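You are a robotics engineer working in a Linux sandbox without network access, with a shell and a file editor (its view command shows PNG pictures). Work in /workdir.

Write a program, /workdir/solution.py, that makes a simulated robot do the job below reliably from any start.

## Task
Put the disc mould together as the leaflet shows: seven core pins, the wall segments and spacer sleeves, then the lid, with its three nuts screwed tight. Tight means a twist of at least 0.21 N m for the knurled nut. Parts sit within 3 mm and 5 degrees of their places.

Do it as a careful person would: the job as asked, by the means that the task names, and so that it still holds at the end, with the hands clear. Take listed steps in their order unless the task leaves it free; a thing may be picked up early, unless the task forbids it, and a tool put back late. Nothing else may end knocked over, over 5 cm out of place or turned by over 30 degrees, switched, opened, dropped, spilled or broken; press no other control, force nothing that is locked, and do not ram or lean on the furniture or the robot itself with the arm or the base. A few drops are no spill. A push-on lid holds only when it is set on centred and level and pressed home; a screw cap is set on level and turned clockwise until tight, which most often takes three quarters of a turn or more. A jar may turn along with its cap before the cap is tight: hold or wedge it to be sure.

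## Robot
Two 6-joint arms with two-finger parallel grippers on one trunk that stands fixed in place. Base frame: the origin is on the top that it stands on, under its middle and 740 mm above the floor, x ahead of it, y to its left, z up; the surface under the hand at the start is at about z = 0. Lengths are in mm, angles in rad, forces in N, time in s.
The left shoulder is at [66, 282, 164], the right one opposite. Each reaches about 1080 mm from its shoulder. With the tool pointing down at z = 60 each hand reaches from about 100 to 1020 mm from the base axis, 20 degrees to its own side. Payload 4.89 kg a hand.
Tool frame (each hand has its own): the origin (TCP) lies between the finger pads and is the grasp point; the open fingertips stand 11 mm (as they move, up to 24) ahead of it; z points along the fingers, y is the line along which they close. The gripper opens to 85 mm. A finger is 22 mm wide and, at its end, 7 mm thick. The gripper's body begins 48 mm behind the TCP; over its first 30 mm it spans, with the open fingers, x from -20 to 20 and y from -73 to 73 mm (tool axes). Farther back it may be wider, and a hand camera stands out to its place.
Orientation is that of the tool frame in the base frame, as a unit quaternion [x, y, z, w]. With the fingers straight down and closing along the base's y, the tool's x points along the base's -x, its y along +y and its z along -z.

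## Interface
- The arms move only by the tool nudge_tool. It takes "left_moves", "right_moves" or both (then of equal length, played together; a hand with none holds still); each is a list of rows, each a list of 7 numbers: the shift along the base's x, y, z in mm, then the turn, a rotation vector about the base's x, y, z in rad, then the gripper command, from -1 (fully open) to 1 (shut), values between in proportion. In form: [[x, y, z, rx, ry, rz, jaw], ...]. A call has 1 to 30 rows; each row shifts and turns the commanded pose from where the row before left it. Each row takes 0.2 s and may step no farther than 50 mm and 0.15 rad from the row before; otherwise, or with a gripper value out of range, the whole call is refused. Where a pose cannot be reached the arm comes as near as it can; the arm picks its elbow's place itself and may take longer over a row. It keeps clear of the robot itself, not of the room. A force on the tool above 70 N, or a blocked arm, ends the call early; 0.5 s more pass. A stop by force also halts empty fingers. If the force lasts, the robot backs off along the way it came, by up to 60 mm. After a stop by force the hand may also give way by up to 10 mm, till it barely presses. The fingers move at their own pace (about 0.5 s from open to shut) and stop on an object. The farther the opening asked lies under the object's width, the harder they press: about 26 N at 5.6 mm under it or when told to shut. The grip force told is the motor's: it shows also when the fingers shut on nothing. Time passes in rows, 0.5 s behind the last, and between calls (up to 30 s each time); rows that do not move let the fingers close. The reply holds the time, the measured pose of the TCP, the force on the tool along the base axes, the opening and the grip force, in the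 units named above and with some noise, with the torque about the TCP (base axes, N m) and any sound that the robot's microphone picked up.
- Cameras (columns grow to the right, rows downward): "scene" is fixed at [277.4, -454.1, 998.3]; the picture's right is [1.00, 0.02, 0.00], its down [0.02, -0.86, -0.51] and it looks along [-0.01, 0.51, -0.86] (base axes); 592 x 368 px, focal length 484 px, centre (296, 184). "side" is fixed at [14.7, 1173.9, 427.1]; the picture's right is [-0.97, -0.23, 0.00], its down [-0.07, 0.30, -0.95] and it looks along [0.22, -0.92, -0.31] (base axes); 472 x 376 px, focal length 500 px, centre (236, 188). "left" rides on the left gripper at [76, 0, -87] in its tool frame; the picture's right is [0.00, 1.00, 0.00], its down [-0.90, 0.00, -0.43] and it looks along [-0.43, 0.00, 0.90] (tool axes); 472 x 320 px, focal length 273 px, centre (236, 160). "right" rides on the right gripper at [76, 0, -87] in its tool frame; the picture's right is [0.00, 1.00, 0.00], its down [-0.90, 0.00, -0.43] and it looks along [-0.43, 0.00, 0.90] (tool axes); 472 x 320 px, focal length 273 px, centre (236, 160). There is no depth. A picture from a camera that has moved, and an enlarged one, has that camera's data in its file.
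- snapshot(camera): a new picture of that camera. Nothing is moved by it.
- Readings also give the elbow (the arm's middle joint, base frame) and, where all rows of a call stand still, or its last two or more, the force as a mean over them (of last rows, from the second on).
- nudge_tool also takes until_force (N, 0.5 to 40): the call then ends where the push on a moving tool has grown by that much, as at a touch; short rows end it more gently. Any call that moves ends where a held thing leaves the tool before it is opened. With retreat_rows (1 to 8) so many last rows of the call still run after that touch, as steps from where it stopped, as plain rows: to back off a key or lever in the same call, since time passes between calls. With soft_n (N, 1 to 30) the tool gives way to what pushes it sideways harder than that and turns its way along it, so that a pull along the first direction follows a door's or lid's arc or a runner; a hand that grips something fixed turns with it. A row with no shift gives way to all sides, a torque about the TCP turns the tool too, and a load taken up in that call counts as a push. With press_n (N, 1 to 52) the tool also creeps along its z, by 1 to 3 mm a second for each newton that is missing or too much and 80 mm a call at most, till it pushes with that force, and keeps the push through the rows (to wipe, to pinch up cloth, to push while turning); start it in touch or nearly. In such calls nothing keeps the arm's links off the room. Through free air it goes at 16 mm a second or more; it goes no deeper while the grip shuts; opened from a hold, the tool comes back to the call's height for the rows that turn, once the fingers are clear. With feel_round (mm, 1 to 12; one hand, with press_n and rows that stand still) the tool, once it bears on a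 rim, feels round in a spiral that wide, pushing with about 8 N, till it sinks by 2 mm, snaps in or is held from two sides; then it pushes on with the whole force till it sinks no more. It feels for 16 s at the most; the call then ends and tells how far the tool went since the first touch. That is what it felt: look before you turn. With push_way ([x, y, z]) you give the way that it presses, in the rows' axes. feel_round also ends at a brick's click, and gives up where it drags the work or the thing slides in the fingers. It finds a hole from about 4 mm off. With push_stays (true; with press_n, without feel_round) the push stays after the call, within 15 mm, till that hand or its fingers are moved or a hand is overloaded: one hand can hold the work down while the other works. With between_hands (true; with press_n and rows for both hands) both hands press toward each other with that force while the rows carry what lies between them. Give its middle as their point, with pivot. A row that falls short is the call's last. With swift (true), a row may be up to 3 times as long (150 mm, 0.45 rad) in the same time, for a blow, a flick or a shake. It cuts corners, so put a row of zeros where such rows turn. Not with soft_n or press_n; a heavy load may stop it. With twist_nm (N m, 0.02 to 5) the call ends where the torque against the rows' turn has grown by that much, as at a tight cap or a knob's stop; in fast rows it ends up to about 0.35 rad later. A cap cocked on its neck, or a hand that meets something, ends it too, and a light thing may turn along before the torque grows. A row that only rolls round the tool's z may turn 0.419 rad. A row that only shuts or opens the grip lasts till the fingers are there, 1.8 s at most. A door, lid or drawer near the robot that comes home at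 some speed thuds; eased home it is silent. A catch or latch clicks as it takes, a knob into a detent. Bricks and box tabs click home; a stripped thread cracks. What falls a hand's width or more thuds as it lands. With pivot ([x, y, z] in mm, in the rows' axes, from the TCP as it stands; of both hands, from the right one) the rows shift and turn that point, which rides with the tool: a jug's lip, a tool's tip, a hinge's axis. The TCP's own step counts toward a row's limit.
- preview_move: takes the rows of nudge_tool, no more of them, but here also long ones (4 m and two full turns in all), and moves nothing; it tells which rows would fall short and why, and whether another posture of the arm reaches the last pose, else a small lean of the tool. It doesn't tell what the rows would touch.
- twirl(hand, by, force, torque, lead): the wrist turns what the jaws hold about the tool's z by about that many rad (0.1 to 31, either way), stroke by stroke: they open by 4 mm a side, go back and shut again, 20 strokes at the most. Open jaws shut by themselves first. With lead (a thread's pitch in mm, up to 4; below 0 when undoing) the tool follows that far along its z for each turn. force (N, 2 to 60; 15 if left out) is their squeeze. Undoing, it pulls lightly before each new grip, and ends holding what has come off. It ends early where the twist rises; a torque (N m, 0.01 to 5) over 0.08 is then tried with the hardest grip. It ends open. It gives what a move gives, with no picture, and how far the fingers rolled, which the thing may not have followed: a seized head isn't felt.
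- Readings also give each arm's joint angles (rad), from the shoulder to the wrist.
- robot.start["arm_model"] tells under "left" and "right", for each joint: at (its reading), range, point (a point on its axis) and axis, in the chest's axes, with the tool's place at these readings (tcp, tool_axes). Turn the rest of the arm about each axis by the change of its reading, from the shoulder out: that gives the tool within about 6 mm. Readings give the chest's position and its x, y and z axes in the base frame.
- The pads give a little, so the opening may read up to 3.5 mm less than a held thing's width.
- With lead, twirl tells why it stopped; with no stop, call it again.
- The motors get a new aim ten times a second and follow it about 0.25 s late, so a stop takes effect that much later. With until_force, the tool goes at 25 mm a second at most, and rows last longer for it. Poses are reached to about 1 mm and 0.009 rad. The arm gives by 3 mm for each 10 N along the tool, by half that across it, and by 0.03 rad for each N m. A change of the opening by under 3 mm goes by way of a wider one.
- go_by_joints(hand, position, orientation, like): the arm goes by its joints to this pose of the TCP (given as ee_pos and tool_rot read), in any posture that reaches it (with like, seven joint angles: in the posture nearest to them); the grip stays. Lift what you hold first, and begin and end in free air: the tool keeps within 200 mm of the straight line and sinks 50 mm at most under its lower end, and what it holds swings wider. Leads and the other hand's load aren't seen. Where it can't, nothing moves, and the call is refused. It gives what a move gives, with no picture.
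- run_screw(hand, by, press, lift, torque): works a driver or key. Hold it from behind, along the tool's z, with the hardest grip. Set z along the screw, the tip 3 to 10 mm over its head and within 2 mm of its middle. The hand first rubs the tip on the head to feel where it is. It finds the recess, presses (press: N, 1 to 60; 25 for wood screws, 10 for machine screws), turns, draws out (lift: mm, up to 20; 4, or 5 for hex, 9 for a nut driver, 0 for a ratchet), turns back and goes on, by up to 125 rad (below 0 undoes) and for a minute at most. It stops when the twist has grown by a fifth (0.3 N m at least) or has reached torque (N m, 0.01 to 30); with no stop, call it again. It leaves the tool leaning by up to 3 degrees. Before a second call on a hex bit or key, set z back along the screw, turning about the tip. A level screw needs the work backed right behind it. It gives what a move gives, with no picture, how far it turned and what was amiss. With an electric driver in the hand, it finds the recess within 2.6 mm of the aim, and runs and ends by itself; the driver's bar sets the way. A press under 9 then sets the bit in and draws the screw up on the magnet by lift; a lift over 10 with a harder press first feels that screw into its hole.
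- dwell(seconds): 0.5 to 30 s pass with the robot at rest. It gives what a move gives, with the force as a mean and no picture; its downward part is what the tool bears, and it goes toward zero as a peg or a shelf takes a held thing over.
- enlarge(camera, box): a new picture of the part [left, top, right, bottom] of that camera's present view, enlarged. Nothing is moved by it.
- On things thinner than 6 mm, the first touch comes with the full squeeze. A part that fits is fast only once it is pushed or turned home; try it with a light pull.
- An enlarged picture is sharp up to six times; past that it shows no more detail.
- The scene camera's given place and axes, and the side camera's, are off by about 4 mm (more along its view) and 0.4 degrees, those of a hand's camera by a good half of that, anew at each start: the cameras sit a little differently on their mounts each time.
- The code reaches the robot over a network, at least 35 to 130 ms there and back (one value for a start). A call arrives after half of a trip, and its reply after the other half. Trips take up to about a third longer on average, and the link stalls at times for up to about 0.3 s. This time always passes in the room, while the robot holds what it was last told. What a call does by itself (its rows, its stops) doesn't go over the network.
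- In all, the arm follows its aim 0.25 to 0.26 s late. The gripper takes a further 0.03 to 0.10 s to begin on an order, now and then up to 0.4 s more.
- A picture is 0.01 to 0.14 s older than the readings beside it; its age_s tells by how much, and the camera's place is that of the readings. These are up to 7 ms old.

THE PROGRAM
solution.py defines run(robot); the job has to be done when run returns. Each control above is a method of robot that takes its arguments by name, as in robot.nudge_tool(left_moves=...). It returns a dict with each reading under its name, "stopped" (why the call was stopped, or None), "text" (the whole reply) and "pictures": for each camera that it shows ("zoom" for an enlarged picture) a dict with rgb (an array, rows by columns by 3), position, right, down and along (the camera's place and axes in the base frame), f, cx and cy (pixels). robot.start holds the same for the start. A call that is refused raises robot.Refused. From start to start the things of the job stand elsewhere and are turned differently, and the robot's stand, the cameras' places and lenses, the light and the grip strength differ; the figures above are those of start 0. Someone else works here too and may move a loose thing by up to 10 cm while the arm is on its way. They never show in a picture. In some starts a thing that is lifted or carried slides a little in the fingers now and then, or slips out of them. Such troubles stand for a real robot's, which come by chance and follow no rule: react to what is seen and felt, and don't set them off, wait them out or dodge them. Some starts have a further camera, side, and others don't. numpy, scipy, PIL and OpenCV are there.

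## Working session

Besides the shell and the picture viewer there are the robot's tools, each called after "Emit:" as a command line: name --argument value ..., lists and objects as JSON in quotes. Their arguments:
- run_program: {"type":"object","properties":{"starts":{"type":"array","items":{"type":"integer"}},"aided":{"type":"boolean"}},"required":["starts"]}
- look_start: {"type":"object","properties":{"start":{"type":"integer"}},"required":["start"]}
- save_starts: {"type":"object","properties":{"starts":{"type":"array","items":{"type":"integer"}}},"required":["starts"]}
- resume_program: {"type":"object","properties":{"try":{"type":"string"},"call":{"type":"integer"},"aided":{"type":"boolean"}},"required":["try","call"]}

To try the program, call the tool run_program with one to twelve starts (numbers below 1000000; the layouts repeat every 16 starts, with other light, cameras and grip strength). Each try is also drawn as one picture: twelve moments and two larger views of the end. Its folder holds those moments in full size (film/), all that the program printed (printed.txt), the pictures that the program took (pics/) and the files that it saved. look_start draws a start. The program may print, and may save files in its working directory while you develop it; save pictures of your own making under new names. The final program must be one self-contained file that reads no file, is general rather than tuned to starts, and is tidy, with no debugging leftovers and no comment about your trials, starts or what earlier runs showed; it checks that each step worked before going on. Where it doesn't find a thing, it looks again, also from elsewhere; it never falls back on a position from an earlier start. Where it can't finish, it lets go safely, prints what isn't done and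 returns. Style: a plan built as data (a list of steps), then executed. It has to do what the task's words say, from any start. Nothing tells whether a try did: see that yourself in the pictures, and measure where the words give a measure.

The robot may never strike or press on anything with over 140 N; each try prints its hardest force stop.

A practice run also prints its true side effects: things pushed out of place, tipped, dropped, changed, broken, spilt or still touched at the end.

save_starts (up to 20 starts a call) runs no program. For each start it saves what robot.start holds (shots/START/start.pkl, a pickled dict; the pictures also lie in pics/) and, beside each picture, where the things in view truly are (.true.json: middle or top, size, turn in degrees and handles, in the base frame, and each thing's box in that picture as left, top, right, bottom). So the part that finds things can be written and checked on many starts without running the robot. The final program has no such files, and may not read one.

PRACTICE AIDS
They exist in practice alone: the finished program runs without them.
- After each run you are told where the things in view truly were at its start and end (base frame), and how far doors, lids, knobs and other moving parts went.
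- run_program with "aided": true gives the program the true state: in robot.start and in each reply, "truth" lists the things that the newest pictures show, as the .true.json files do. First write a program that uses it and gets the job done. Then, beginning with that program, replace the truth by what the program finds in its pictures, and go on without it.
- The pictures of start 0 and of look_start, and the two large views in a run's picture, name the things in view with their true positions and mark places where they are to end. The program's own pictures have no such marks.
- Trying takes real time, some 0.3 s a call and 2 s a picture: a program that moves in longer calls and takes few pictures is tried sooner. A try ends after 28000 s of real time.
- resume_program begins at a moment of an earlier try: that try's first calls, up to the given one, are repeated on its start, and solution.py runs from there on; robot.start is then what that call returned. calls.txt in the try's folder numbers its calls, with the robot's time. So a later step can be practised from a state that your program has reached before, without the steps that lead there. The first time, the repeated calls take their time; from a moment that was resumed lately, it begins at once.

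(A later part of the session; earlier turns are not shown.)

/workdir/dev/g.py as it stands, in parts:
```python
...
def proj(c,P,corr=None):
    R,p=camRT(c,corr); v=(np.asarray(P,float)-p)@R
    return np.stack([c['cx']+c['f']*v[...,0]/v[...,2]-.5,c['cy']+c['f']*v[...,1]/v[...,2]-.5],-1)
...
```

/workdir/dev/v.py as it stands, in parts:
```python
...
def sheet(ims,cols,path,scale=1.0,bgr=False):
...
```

View /workdir/dev/a.png

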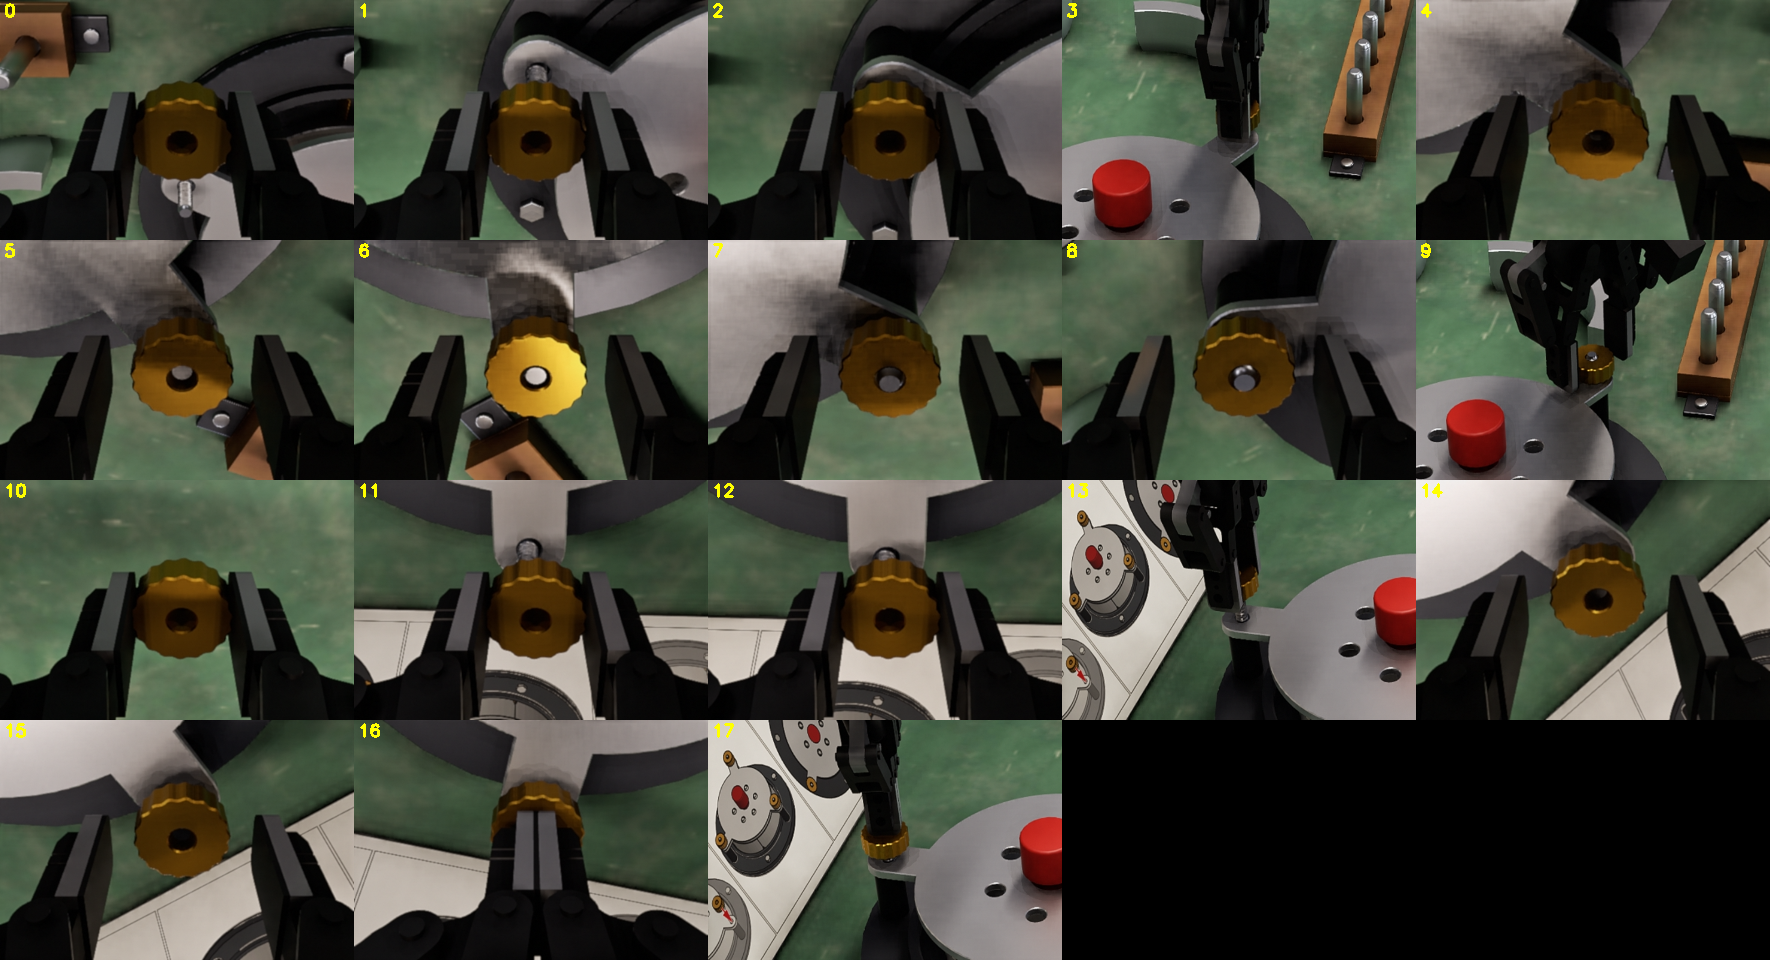

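```bash
cd /workdir
mkdir -p src; cat > src/00_head.py <<'EOF'
"""Assemble the disc mould: core pins, wall segments, spacer sleeves, lid, knurled nuts.

Lengths are in mm and angles in rad; a pose is a 4 x 4 matrix in the base frame.
A part's own frame has its origin in the middle of its foot and z along its axis;
for a wall segment the origin is the centre of its arc and x points to its middle.
"""
from dataclasses import dataclass, field

import cv2
import numpy as np
from scipy.optimize import least_squares
from scipy.spatial.transform import Rotation

DEG = np.pi / 180
UP = np.array([0.0, 0.0, 1.0])

# The mould's base, in a frame whose x points from its middle to a stud.
PLATE_R, PLATE_TOP = 130.0, 14.0
DISC_R, DISC_TOP = 74.2, 26.3
RING_R, RING_TOP = (91.0, 97.0), 22.0
HOLE_PITCH, HOLE_R, HOLE_FLOOR = 38.0, 7.4, 4.0
HOLE_ANGLES = np.arange(30, 390, 60) * DEG
STUD_PITCH, STUD_R, STUD_TOP = 113.0, 4.0, 74.0
STUD_ANGLES = np.array([0, 120, 240]) * DEG
BOLT_PITCH, BOLT_TOP = 115.0, 19.0

# The parts.
PIN_R, PIN_LENGTH, PIN_FLAT_R = 6.0, 54.0, 3.9
WALL_R, WALL_HEIGHT, WALL_HALF_ARC = (76.0, 90.0), 36.0, 59.3 * DEG
SLEEVE_R, SLEEVE_HEIGHT = 10.0, 36.0
LID_R, LID_THICK, EAR_R, EAR_HOLE_R, LID_HOLE_R = 90.0, 6.0, 13.5, 5.5, 7.3
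KNOB_R, KNOB_TOP = 18.5, 38.0
NUT_R, NUT_HEIGHT, NUT_BORE_R, NUT_LEAD = 15.3, 16.0, 4.4, 1.25
LID_SEAT = PLATE_TOP + WALL_HEIGHT
NUT_SEAT = LID_SEAT + LID_THICK
NUT_ON_THREAD = 64.5

# The pin rack and the leaflet's stand.
RACK_HALF, RACK_TOP, RACK_PITCH, RACK_FLOOR = (135.0, 19.5), 20.0, 38.0, 5.0
LEAFLET_HALF_WIDTH, LEAFLET_DEPTH, LEAFLET_TOP = 211.0, 193.0, 265.0


class Trouble(Exception):
    """Something did not go as planned; the step may be tried again."""


# ---------------------------------------------------------------- geometry

def pose(position=(0, 0, 0), rotation=np.eye(3)):
    T = np.eye(4)
    T[:3, :3], T[:3, 3] = rotation, position
    return T


def turn(vector):
    return Rotation.from_rotvec(vector).as_matrix()


def flat_pose(x, y, z=0.0, yaw=0.0):
    return pose((x, y, z), turn(UP * yaw))


def shifted(T, offset):
    return pose(T[:3, 3] + offset, T[:3, :3])


def inverse(T):
    return pose(-T[:3, :3].T @ T[:3, 3], T[:3, :3].T)


def apply(T, points):
    return np.asarray(points, float) @ T[:3, :3].T + T[:3, 3]


def turn_between(A, B):
    """The rotation vector, in base axes, that takes pose A's axes to pose B's."""
    return Rotation.from_matrix(B[:3, :3] @ A[:3, :3].T).as_rotvec()


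def yaw_of(T):
    return np.arctan2(T[1, 0], T[0, 0])


def tilt_of(T):
    return np.arccos(np.clip(T[2, 2], -1, 1))


def wrap(angle, period=2 * np.pi):
    return (angle + period / 2) % period - period / 2


def polar(radius, angle, z=0.0):
    angle = np.asarray(angle, float)
    return np.stack(np.broadcast_arrays(radius * np.cos(angle), radius * np.sin(angle), z), -1)


def around(count):
    return np.arange(count) * 2 * np.pi / count


def length(vectors):
    return np.linalg.norm(vectors, axis=-1)


def unit(vectors):
    return vectors / np.maximum(length(vectors), 1e-9)[..., None]


def grid(xs, ys, zs):
    return np.stack(np.meshgrid(xs, ys, zs, indexing="ij"), -1).reshape(-1, 3)


def tool_down(yaw=0.0, lean=0.0):
    """Tool axes with the fingers down; a positive lean points them away from the camera."""
    return turn(UP * yaw) @ turn((0, -lean, 0)) @ np.diag([-1.0, 1.0, -1.0])


def from_outside(*gaps):
    """Signed distance to a solid, from the signed distances to its mutually square faces."""
    gaps = np.stack(np.broadcast_arrays(*gaps), -1)
    return length(np.maximum(gaps, 0)) + np.minimum(gaps.max(-1), 0)


def to_cylinder(p, radius, foot, top, centre=(0.0, 0.0)):
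    across = np.hypot(p[..., 0] - centre[0], p[..., 1] - centre[1])
    return from_outside(across - radius, np.maximum(foot - p[..., 2], p[..., 2] - top))


def to_box(p, low, high):
    return from_outside(*(np.maximum(low[i] - p[..., i], p[..., i] - high[i]) for i in range(3)))


def to_capsule(p, start, end, radius):
    axis = end - start
    share = np.clip((p - start) @ axis / max(axis @ axis, 1e-9), 0, 1)
    return length(p - start - share[..., None] * axis) - radius

EOF
cat > src/10_kin.py <<'EOF'

# ---------------------------------------------------------------- the robot's shape

UPPER_ARM, FOREARM, WRIST_LINK, WRIST_TO_TCP = 425.0, 392.0, 100.0, 242.0
SHOULDER_OFFSET, ELBOW_OFFSET, WRIST_OFFSET = 138.0, 7.0, 134.0
BEARING_LIMIT, ROLL_LIMIT = 166 * DEG, 170 * DEG
CAMERA_MOUNT = pose((75.55, 0, -87.6), np.array([[0, -0.9022, -0.4313], [1, 0, 0], [0, -0.4313, 0.9022]]))
TRUNK = [(np.array([0.0, 0.0, 0.0]), np.array([0.0, 0.0, 30.0]), 48.0),
         (np.array([15.0, 0.0, 85.0]), np.array([-100.0, 0.0, 85.0]), 38.0),
         (np.array([-10.0, 0.0, 100.0]), np.array([-150.0, 0.0, 850.0]), 25.0)]


def finger_reach(opening):
    """How far the fingertips stand ahead of the TCP."""
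    return 24 - 57 + np.sqrt(57 ** 2 - (opening / 2 - 6) ** 2)


def hand_spheres(opening):
    """Gripper and camera as spheres in the tool frame: rows of x, y, z, radius."""
    half, tip = opening / 2, finger_reach(opening)
    groups = []
    for side in (-1, 1):
        groups += [(grid([-9, 0, 9], side * (half + np.array([2, 5])), tip - np.array([2, 9, 16, 26, 36])), 2),
                   (grid([-7, 7], [side * (half + 9)], [tip - 22, tip - 30]), 5),
                   (grid([-7, 7], [side * (half + 14)], [tip - 40]), 7),
                   (grid([-9, 9], [side * (half + 20)], [tip - 54]), 11),
                   (grid([-8, 8], [side * (37 + half * 0.55)], [-68, -85]), 13)]
    groups += [(grid([0], [-18, 18], [-68]), 20),
               (grid([0], [0], [-105, -135, -165]), 44),
               (grid([55], [0], [-112]), 18),
               (grid([81], [-9, 9], [-98]), 22)]
    return np.vstack([np.c_[points, np.full(len(points), radius)] for points, radius in groups])


class Kinematics:
    """Closed-form model of one arm in its elbow-up posture.

    A stance is (bearing of the arm's plane, radius of the wrist in it, height of the TCP,
    pitch, sideways lean, roll). Straight lines between stances keep within the joints' ranges.
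    """

    def __init__(self, foot, shoulder_height):
        self.foot = np.array([foot[0], foot[1], 0.0])
        self.hub = self.foot + UP * shoulder_height
        self.side = -np.sign(foot[1])

    def stance(self, T):
        axis = T[:3, 2]
        wrist = T[:3, 3] - WRIST_TO_TCP * axis - self.foot
        radius = np.sqrt(max(wrist[0] ** 2 + wrist[1] ** 2 - WRIST_OFFSET ** 2, 0.0))
        bearing = wrap(np.arctan2(wrist[1], wrist[0]) - np.arctan2(self.side * WRIST_OFFSET, radius))
        outward, sideways = polar(1, [bearing, bearing + np.pi / 2])
        pitch = np.arctan2(axis @ outward, -axis[2])
        lean = np.arcsin(np.clip(axis @ sideways, -1, 1))
        back = -np.cos(pitch) * outward - np.sin(pitch) * UP
        roll = np.arctan2(np.cross(axis, back) @ T[:3, 0], back @ T[:3, 0])
        return np.array([bearing, radius, T[2, 3], pitch, lean, roll])

    def tool(self, stance):
        bearing, radius, height, pitch, lean, roll = stance
        outward, sideways = polar(1, [bearing, bearing + np.pi / 2])
        back = -np.cos(pitch) * outward - np.sin(pitch) * UP
        axis = np.cos(lean) * (np.sin(pitch) * outward - np.cos(pitch) * UP) + np.sin(lean) * sideways
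        x = np.cos(roll) * back + np.sin(roll) * np.cross(axis, back)
        position = self.foot + radius * outward + self.side * WRIST_OFFSET * sideways + WRIST_TO_TCP * axis
        position[2] = height
        return pose(position, np.array([x, np.cross(axis, x), axis]).T)

    def links(self, T):
        """Capsules from the foot to the flange, or None if the joints cannot take the pose."""
        bearing, radius, _, pitch, _, roll = self.stance(T)
        if abs(bearing) > BEARING_LIMIT or abs(roll) > ROLL_LIMIT or radius < 60:
            return None
        outward, sideways = polar(1, [bearing, bearing + np.pi / 2])
        sideways = sideways * self.side
        wrist = T[:3, 3] - WRIST_TO_TCP * T[:3, 2]
        knuckle = wrist - WRIST_LINK * (np.cos(pitch) * outward + np.sin(pitch) * UP)
        out, rise = (knuckle - self.hub) @ outward, knuckle[2] - self.hub[2]
        span = np.hypot(out, rise)
        if not 130 < span < UPPER_ARM + FOREARM - 8:
            return None
        slope = np.arctan2(rise, out) + np.arccos((UPPER_ARM ** 2 + span ** 2 - FOREARM ** 2) / (2 * UPPER_ARM * span))
        if not -15 * DEG < slope < 178 * DEG:
            return None
        shoulder = self.hub + SHOULDER_OFFSET * sideways
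        elbow = self.hub + UPPER_ARM * (np.cos(slope) * outward + np.sin(slope) * UP)
        forearm_end = knuckle - (WRIST_OFFSET - ELBOW_OFFSET) * sideways
        return [(self.foot, self.foot + 10 * UP, 76.0),
                (self.foot, self.hub + 15 * UP, 62.0),
                (self.hub, shoulder + 15 * sideways, 62.0),
                (shoulder, elbow + SHOULDER_OFFSET * sideways, 56.0),
                (elbow + (SHOULDER_OFFSET + 15) * sideways, elbow, 62.0),
                (elbow + ELBOW_OFFSET * sideways, forearm_end, 42.0),
                (forearm_end - 15 * sideways, knuckle, 44.0),
                (knuckle - 0.15 * (wrist - knuckle), wrist, 44.0),
                (wrist - 15 * T[:3, 2], wrist + 70 * T[:3, 2], 44.0)]


def capsule_spheres(capsules, count=5):
    return np.vstack([np.c_[np.linspace(a, b, count), np.full(count, radius)] for a, b, radius in capsules])


def to_capsules(p, capsules):
    return np.min([to_capsule(p, *capsule) for capsule in capsules], axis=0)


def own_clearance(links, held):
    """The least gap between the outer end of an arm (spheres `held`) and its own inner links."""
    wrist = capsule_spheres(links[6:], 3)
    outer = np.vstack([held, wrist])
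    return min((to_capsules(outer[:, :3], links[:4]) - outer[:, 3]).min(),
               (to_capsule(held[:, :3], *links[5]) - held[:, 3]).min())

EOF
cat > dev/t_self.py <<'EOF'

import pickle
def run(robot):
    r=robot.start; log=[]; pics=[]
    K={h:Kinematics(np.array(r['arm_model'][h]['point'][0])[:2], r['chest position'][2]) for h in ('left','right')}
    cmd={h:pose(r[h+'_ee_pos'],Rotation.from_quat(r[h+'_tool_rot']).as_matrix()) for h in K}
    def rows(h,Ts,jaw=-1):
        out=[];A=cmd[h]
        for T in Ts: out.append([float(v) for v in np.r_[T[:3,3]-A[:3,3],turn_between(A,T),jaw]]);A=T
        return out
    def line(h,A,B,n): return [K[h].tool(s) for s in np.linspace(K[h].stance(A),K[h].stance(B),n+1)[1:]]
    def go(h,T,jaw=-1):
        for n in range(1,90):
            Ts=line(h,cmd[h],T,n); R=np.array(rows(h,Ts))
            if length(R[:,:3]).max()<48 and length(R[:,3:6]).max()<.145: break
        for i in range(0,n,30):
            r=robot.nudge_tool(**{h+'_moves':rows(h,Ts[i:i+30],jaw)}); cmd[h]=Ts[i:i+30][-1]
        log.append(('go',h,T,r)); return r
    def zoom(cam,P,k,tag):
        c=robot.start['pictures'][cam]; v=np.array(P)-c['position']; u=c['cx']+c['f']*(v@c['right'])/(v@c['along']); w=c['cy']+c['f']*(v@c['down'])/(v@c['along'])
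        z=robot.enlarge(camera=cam,box=[int(max(u-k,0)),int(max(w-k*.8,0)),int(u+k),int(w+k*.8)]); pics.append((tag,dict(cmd),z['pictures']['zoom']))
    go('left',shifted(cmd['left'],UP*40))
    go('left',K['left'].tool([160*DEG,520,330,0,0,0]))
    for yaw,jaw in((0,-1),(90,-1),(90,.65)):
        go('right',pose((330,330,150),tool_down(yaw*DEG)),jaw); zoom('side',(330,330,220),85,1-jaw)
    go('right',pose((400,-200,300),tool_down(0)))
    for cam in('scene','side'): zoom(cam,(0,0,150),70,None)
    go('right',pose((250,-100,300),tool_down(40*DEG,-70*DEG)))
    pics.append((None,dict(cmd),robot.snapshot(camera='right')['pictures']['right']))
    go('right',pose((20,-220,250),tool_down(90*DEG,20*DEG)))
    pics.append((None,dict(cmd),robot.snapshot(camera='right')['pictures']['right']))
    go('right',pose((450,-350,250),tool_down(0)))
    rng=np.random.default_rng(0); h='right'; n=0
    while n<330:
        c=[K[h].foot,K[h].foot,np.zeros(3),K['left'].foot][n%4]
        P=c+polar(rng.uniform(90,300) if n%4<2 else rng.uniform(50,200),rng.uniform(-2.2,2.2),rng.uniform(25,70))
        if P[0]<-30: continue
        T=pose(P,tool_down(rng.uniform(-np.pi,np.pi),rng.choice([0,0,15,30,45,-15])*DEG))
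        L=K[h].links(T)
        if L is None: continue
        S=hand_spheres(45); S=np.c_[apply(T,S[:,:3]),S[:,3]]
        A=np.vstack([S,capsule_spheres(L[5:])])
        g=(own_clearance(L,S),(to_capsules(A[:,:3],TRUNK)-A[:,3]).min(),(to_capsules(A[:,:3],K['left'].links(cmd['left']))-A[:,3]).min())
        if not -20<min(g)<45: continue
        H=shifted(T,-100*T[:3,2])
        Ts=line(h,cmd[h],H,8)+[T]
        try: t=robot.preview_move(right_moves=rows(h,Ts,-.06))['text']
        except robot.Refused as e: t='REF '+str(e)
        log.append(('pv',g,T,t)); n+=1
    pickle.dump((log,pics),open('log.pkl','wb'))
EOF
cat src/00_head.py src/10_kin.py dev/t_self.py > solution.py
```

```text
(no output)
```

Emit:
run_program --starts '[0]'

```text
start 0: the program ran to its end; ended at 61 s after 347 calls; force stops 0; side effects: none; picture: runs/009_start0/film.png
truly, at the start (base frame, mm): core pin middle [255.0, 14.0, 32.0], turned 90.0 degrees; core pin middle [255.0, -24.0, 32.0], turned 90.0 degrees; core pin middle [255.0, -62.0, 32.0], turned 90.0 degrees; core pin middle [255.0, -100.0, 32.0], turned 90.0 degrees; core pin middle [255.0, -138.0, 32.0], turned 90.0 degrees; core pin middle [255.0, -176.0, 32.0], turned 90.0 degrees; core pin middle [255.0, -214.0, 32.0], turned 90.0 degrees; wall segment middle [380.0, -49.0, 18.0], turned 139.0 degrees; spacer sleeve middle [193.0, -12.0, 18.0], turned 31.0 degrees; wall segment middle [108.0, -125.0, 18.0], turned 63.0 degrees; spacer sleeve middle [401.0, -186.0, 18.0], turned -110.0 degrees; wall segment middle [555.0, -137.0, 18.0], turned 136.0 degrees; spacer sleeve middle [519.0, 103.0, 18.0], turned -46.0 degrees; mould lid middle [409.0, 453.0, 19.0], turned 92.0 degrees; knurled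 nut middle [233.0, 99.0, 8.0], turned 102.0 degrees; knurled nut middle [214.0, 301.0, 8.0], turned -180.0 degrees
truly, at the end (base frame, mm): core pin middle [255.0, 14.0, 32.0], turned 90.0 degrees; core pin middle [255.0, -24.0, 32.0], turned 90.0 degrees; core pin middle [255.0, -62.0, 32.0], turned 90.0 degrees; core pin middle [255.0, -100.0, 32.0], turned 90.0 degrees; core pin middle [255.0, -138.0, 32.0], turned 90.0 degrees; core pin middle [255.0, -176.0, 32.0], turned 90.0 degrees; core pin middle [255.0, -214.0, 32.0], turned 90.0 degrees; wall segment middle [380.0, -49.0, 18.0], turned 139.0 degrees; spacer sleeve middle [193.0, -12.0, 18.0], turned 31.0 degrees; wall segment middle [108.0, -125.0, 18.0], turned 63.0 degrees; spacer sleeve middle [401.0, -186.0, 18.0], turned -110.0 degrees; wall segment middle [555.0, -137.0, 18.0], turned 136.0 degrees; spacer sleeve middle [519.0, 103.0, 18.0], turned -46.0 degrees; mould lid middle [409.0, 453.0, 19.0], turned 92.0 degrees; knurled nut middle [233.0, 99.0, 8.0], turned 102.0 degrees; knurled nut middle [214.0, 301.0, 8.0], turned -180.0 degrees
```

```bash
cd /workdir; cat > dev/a1.py <<'EOF'
import sys,pickle,glob,re; sys.path.insert(0,'dev')
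exec(open('src/00_head.py').read()+open('src/10_kin.py').read())
from g import proj; from v import sheet
log,pics=pickle.load(open(sorted(glob.glob('runs/*_start0/log.pkl'))[-1],'rb'))
K={'left':Kinematics((60,420),164.1),'right':Kinematics((60,-420),164.1)}
for x in log:
    if x[0]=='go': _,h,T,r=x; print(h,np.round(np.array(r[h+'_ee_pos'])-T[:3,3],1),np.round(K[h].stance(T),2),r[h+'_joint angles'],np.round(K[h].links(T)[5][0]-r[h+'_elbow']))
res={0:[],1:[],2:[]}
for x in log:
    if x[0]=='pv':
        _,g,T,t=x; k=int(np.argmin(g)); ok=t.startswith('every'); m=re.search(r'short: row ([\d, ]+)',t)
        res[k].append((round(min(g)),'ok' if ok else ('X' if m and '9' in m.group(1) else 'p')))
for k in res:
    for o in ('ok','X','p'): print(k,o,sorted(a for a,b in res[k] if b==o))
ims=[]
for tag,cmd,c in pics:
    im=cv2.resize(c['rgb'],None,fx=1.5,fy=1.5); im=(255*(im/255.)**.6).astype(np.uint8)
    S=capsule_spheres(TRUNK,8)
    if tag is not None: S=hand_spheres(tag*42.5); S=np.c_[apply(cmd['right'],S[:,:3]),S[:,3]]; S=np.vstack([S,capsule_spheres(K['right'].links(cmd['right'])[7:],2)])
    m=np.zeros(im.shape[:2],np.uint8)
    for s in S:
        d=(s[:3]-c['position'])@c['along']
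        if d>50: cv2.circle(m,tuple(map(int,proj(c,s[:3])*1.5)),int(s[3]*c['f']/d*1.5+.5),255,-1)
    cv2.drawContours(im,cv2.findContours(m,cv2.RETR_EXTERNAL,cv2.CHAIN_APPROX_NONE)[0],-1,(255,0,0),1); ims.append(im)
sheet(ims,4,'dev/a.png',.6)
EOF
python3 dev/a1.py
```

```text
left [0.9 1.5 0.7] [  0.04 406.24 366.9    0.     0.     0.04] [-0.047, -0.201, 0.0, 1.696, 1.499, 1.571, -0.047] [-2. -1.  1.]
left [-0.5  0.8 -3.8] [  2.79 520.   330.     0.     0.     0.  ] [-2.793, 0.07, 0.0, 1.552, 1.62, 1.567, 0.002] [2. 0. 1.]
right [ 0.8  0.9 -3.6] [  1.06 785.78 150.     0.     0.     1.06] [1.056, 0.791, 0.0, 0.97, 1.761, 1.571, 1.056] [-1.  1.  3.]
right [ 1.  -0.7 -1. ] [  1.06 785.78 150.     0.     0.    -0.51] [1.054, 0.785, 0.0, 0.976, 1.759, 1.567, -0.515] [-1. -2. -0.]
right [-0.1 -0.8 -1.1] [  1.06 785.78 150.     0.     0.    -0.51] [1.054, 0.784, 0.0, 0.977, 1.761, 1.567, -0.513] [-1.  0.  1.]
right [-0.6 -1.5  1.1] [  0.24 382.16 300.     0.     0.     0.24] [0.23, -0.262, 0.0, 1.915, 1.651, 1.566, 0.234] [ 3. -2.  1.]
right [ 0.5  0.3 -0.9] [  0.68 576.2  300.    -1.22  -0.02  -0.01] [0.679, 0.384, 0.0, 1.398, 0.56, 1.588, -0.003] [ 0. -1.  2.]Traceback (most recent call last):
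  File "/workdir/dev/a1.py", line 7, in <module>
    if x[0]=='go': _,h,T,r=x; print(h,np.round(np.array(r[h+'_ee_pos'])-T[:3,3],1),np.round(K[h].stance(T),2),r[h+'_joint angles'],np.round(K[h].links(T)[5][0]-r[h+'_elbow']))
                                                                                                                                            ~~~~~~~~~~~~~^^^
TypeError: 'NoneType' object is not subscriptable
```

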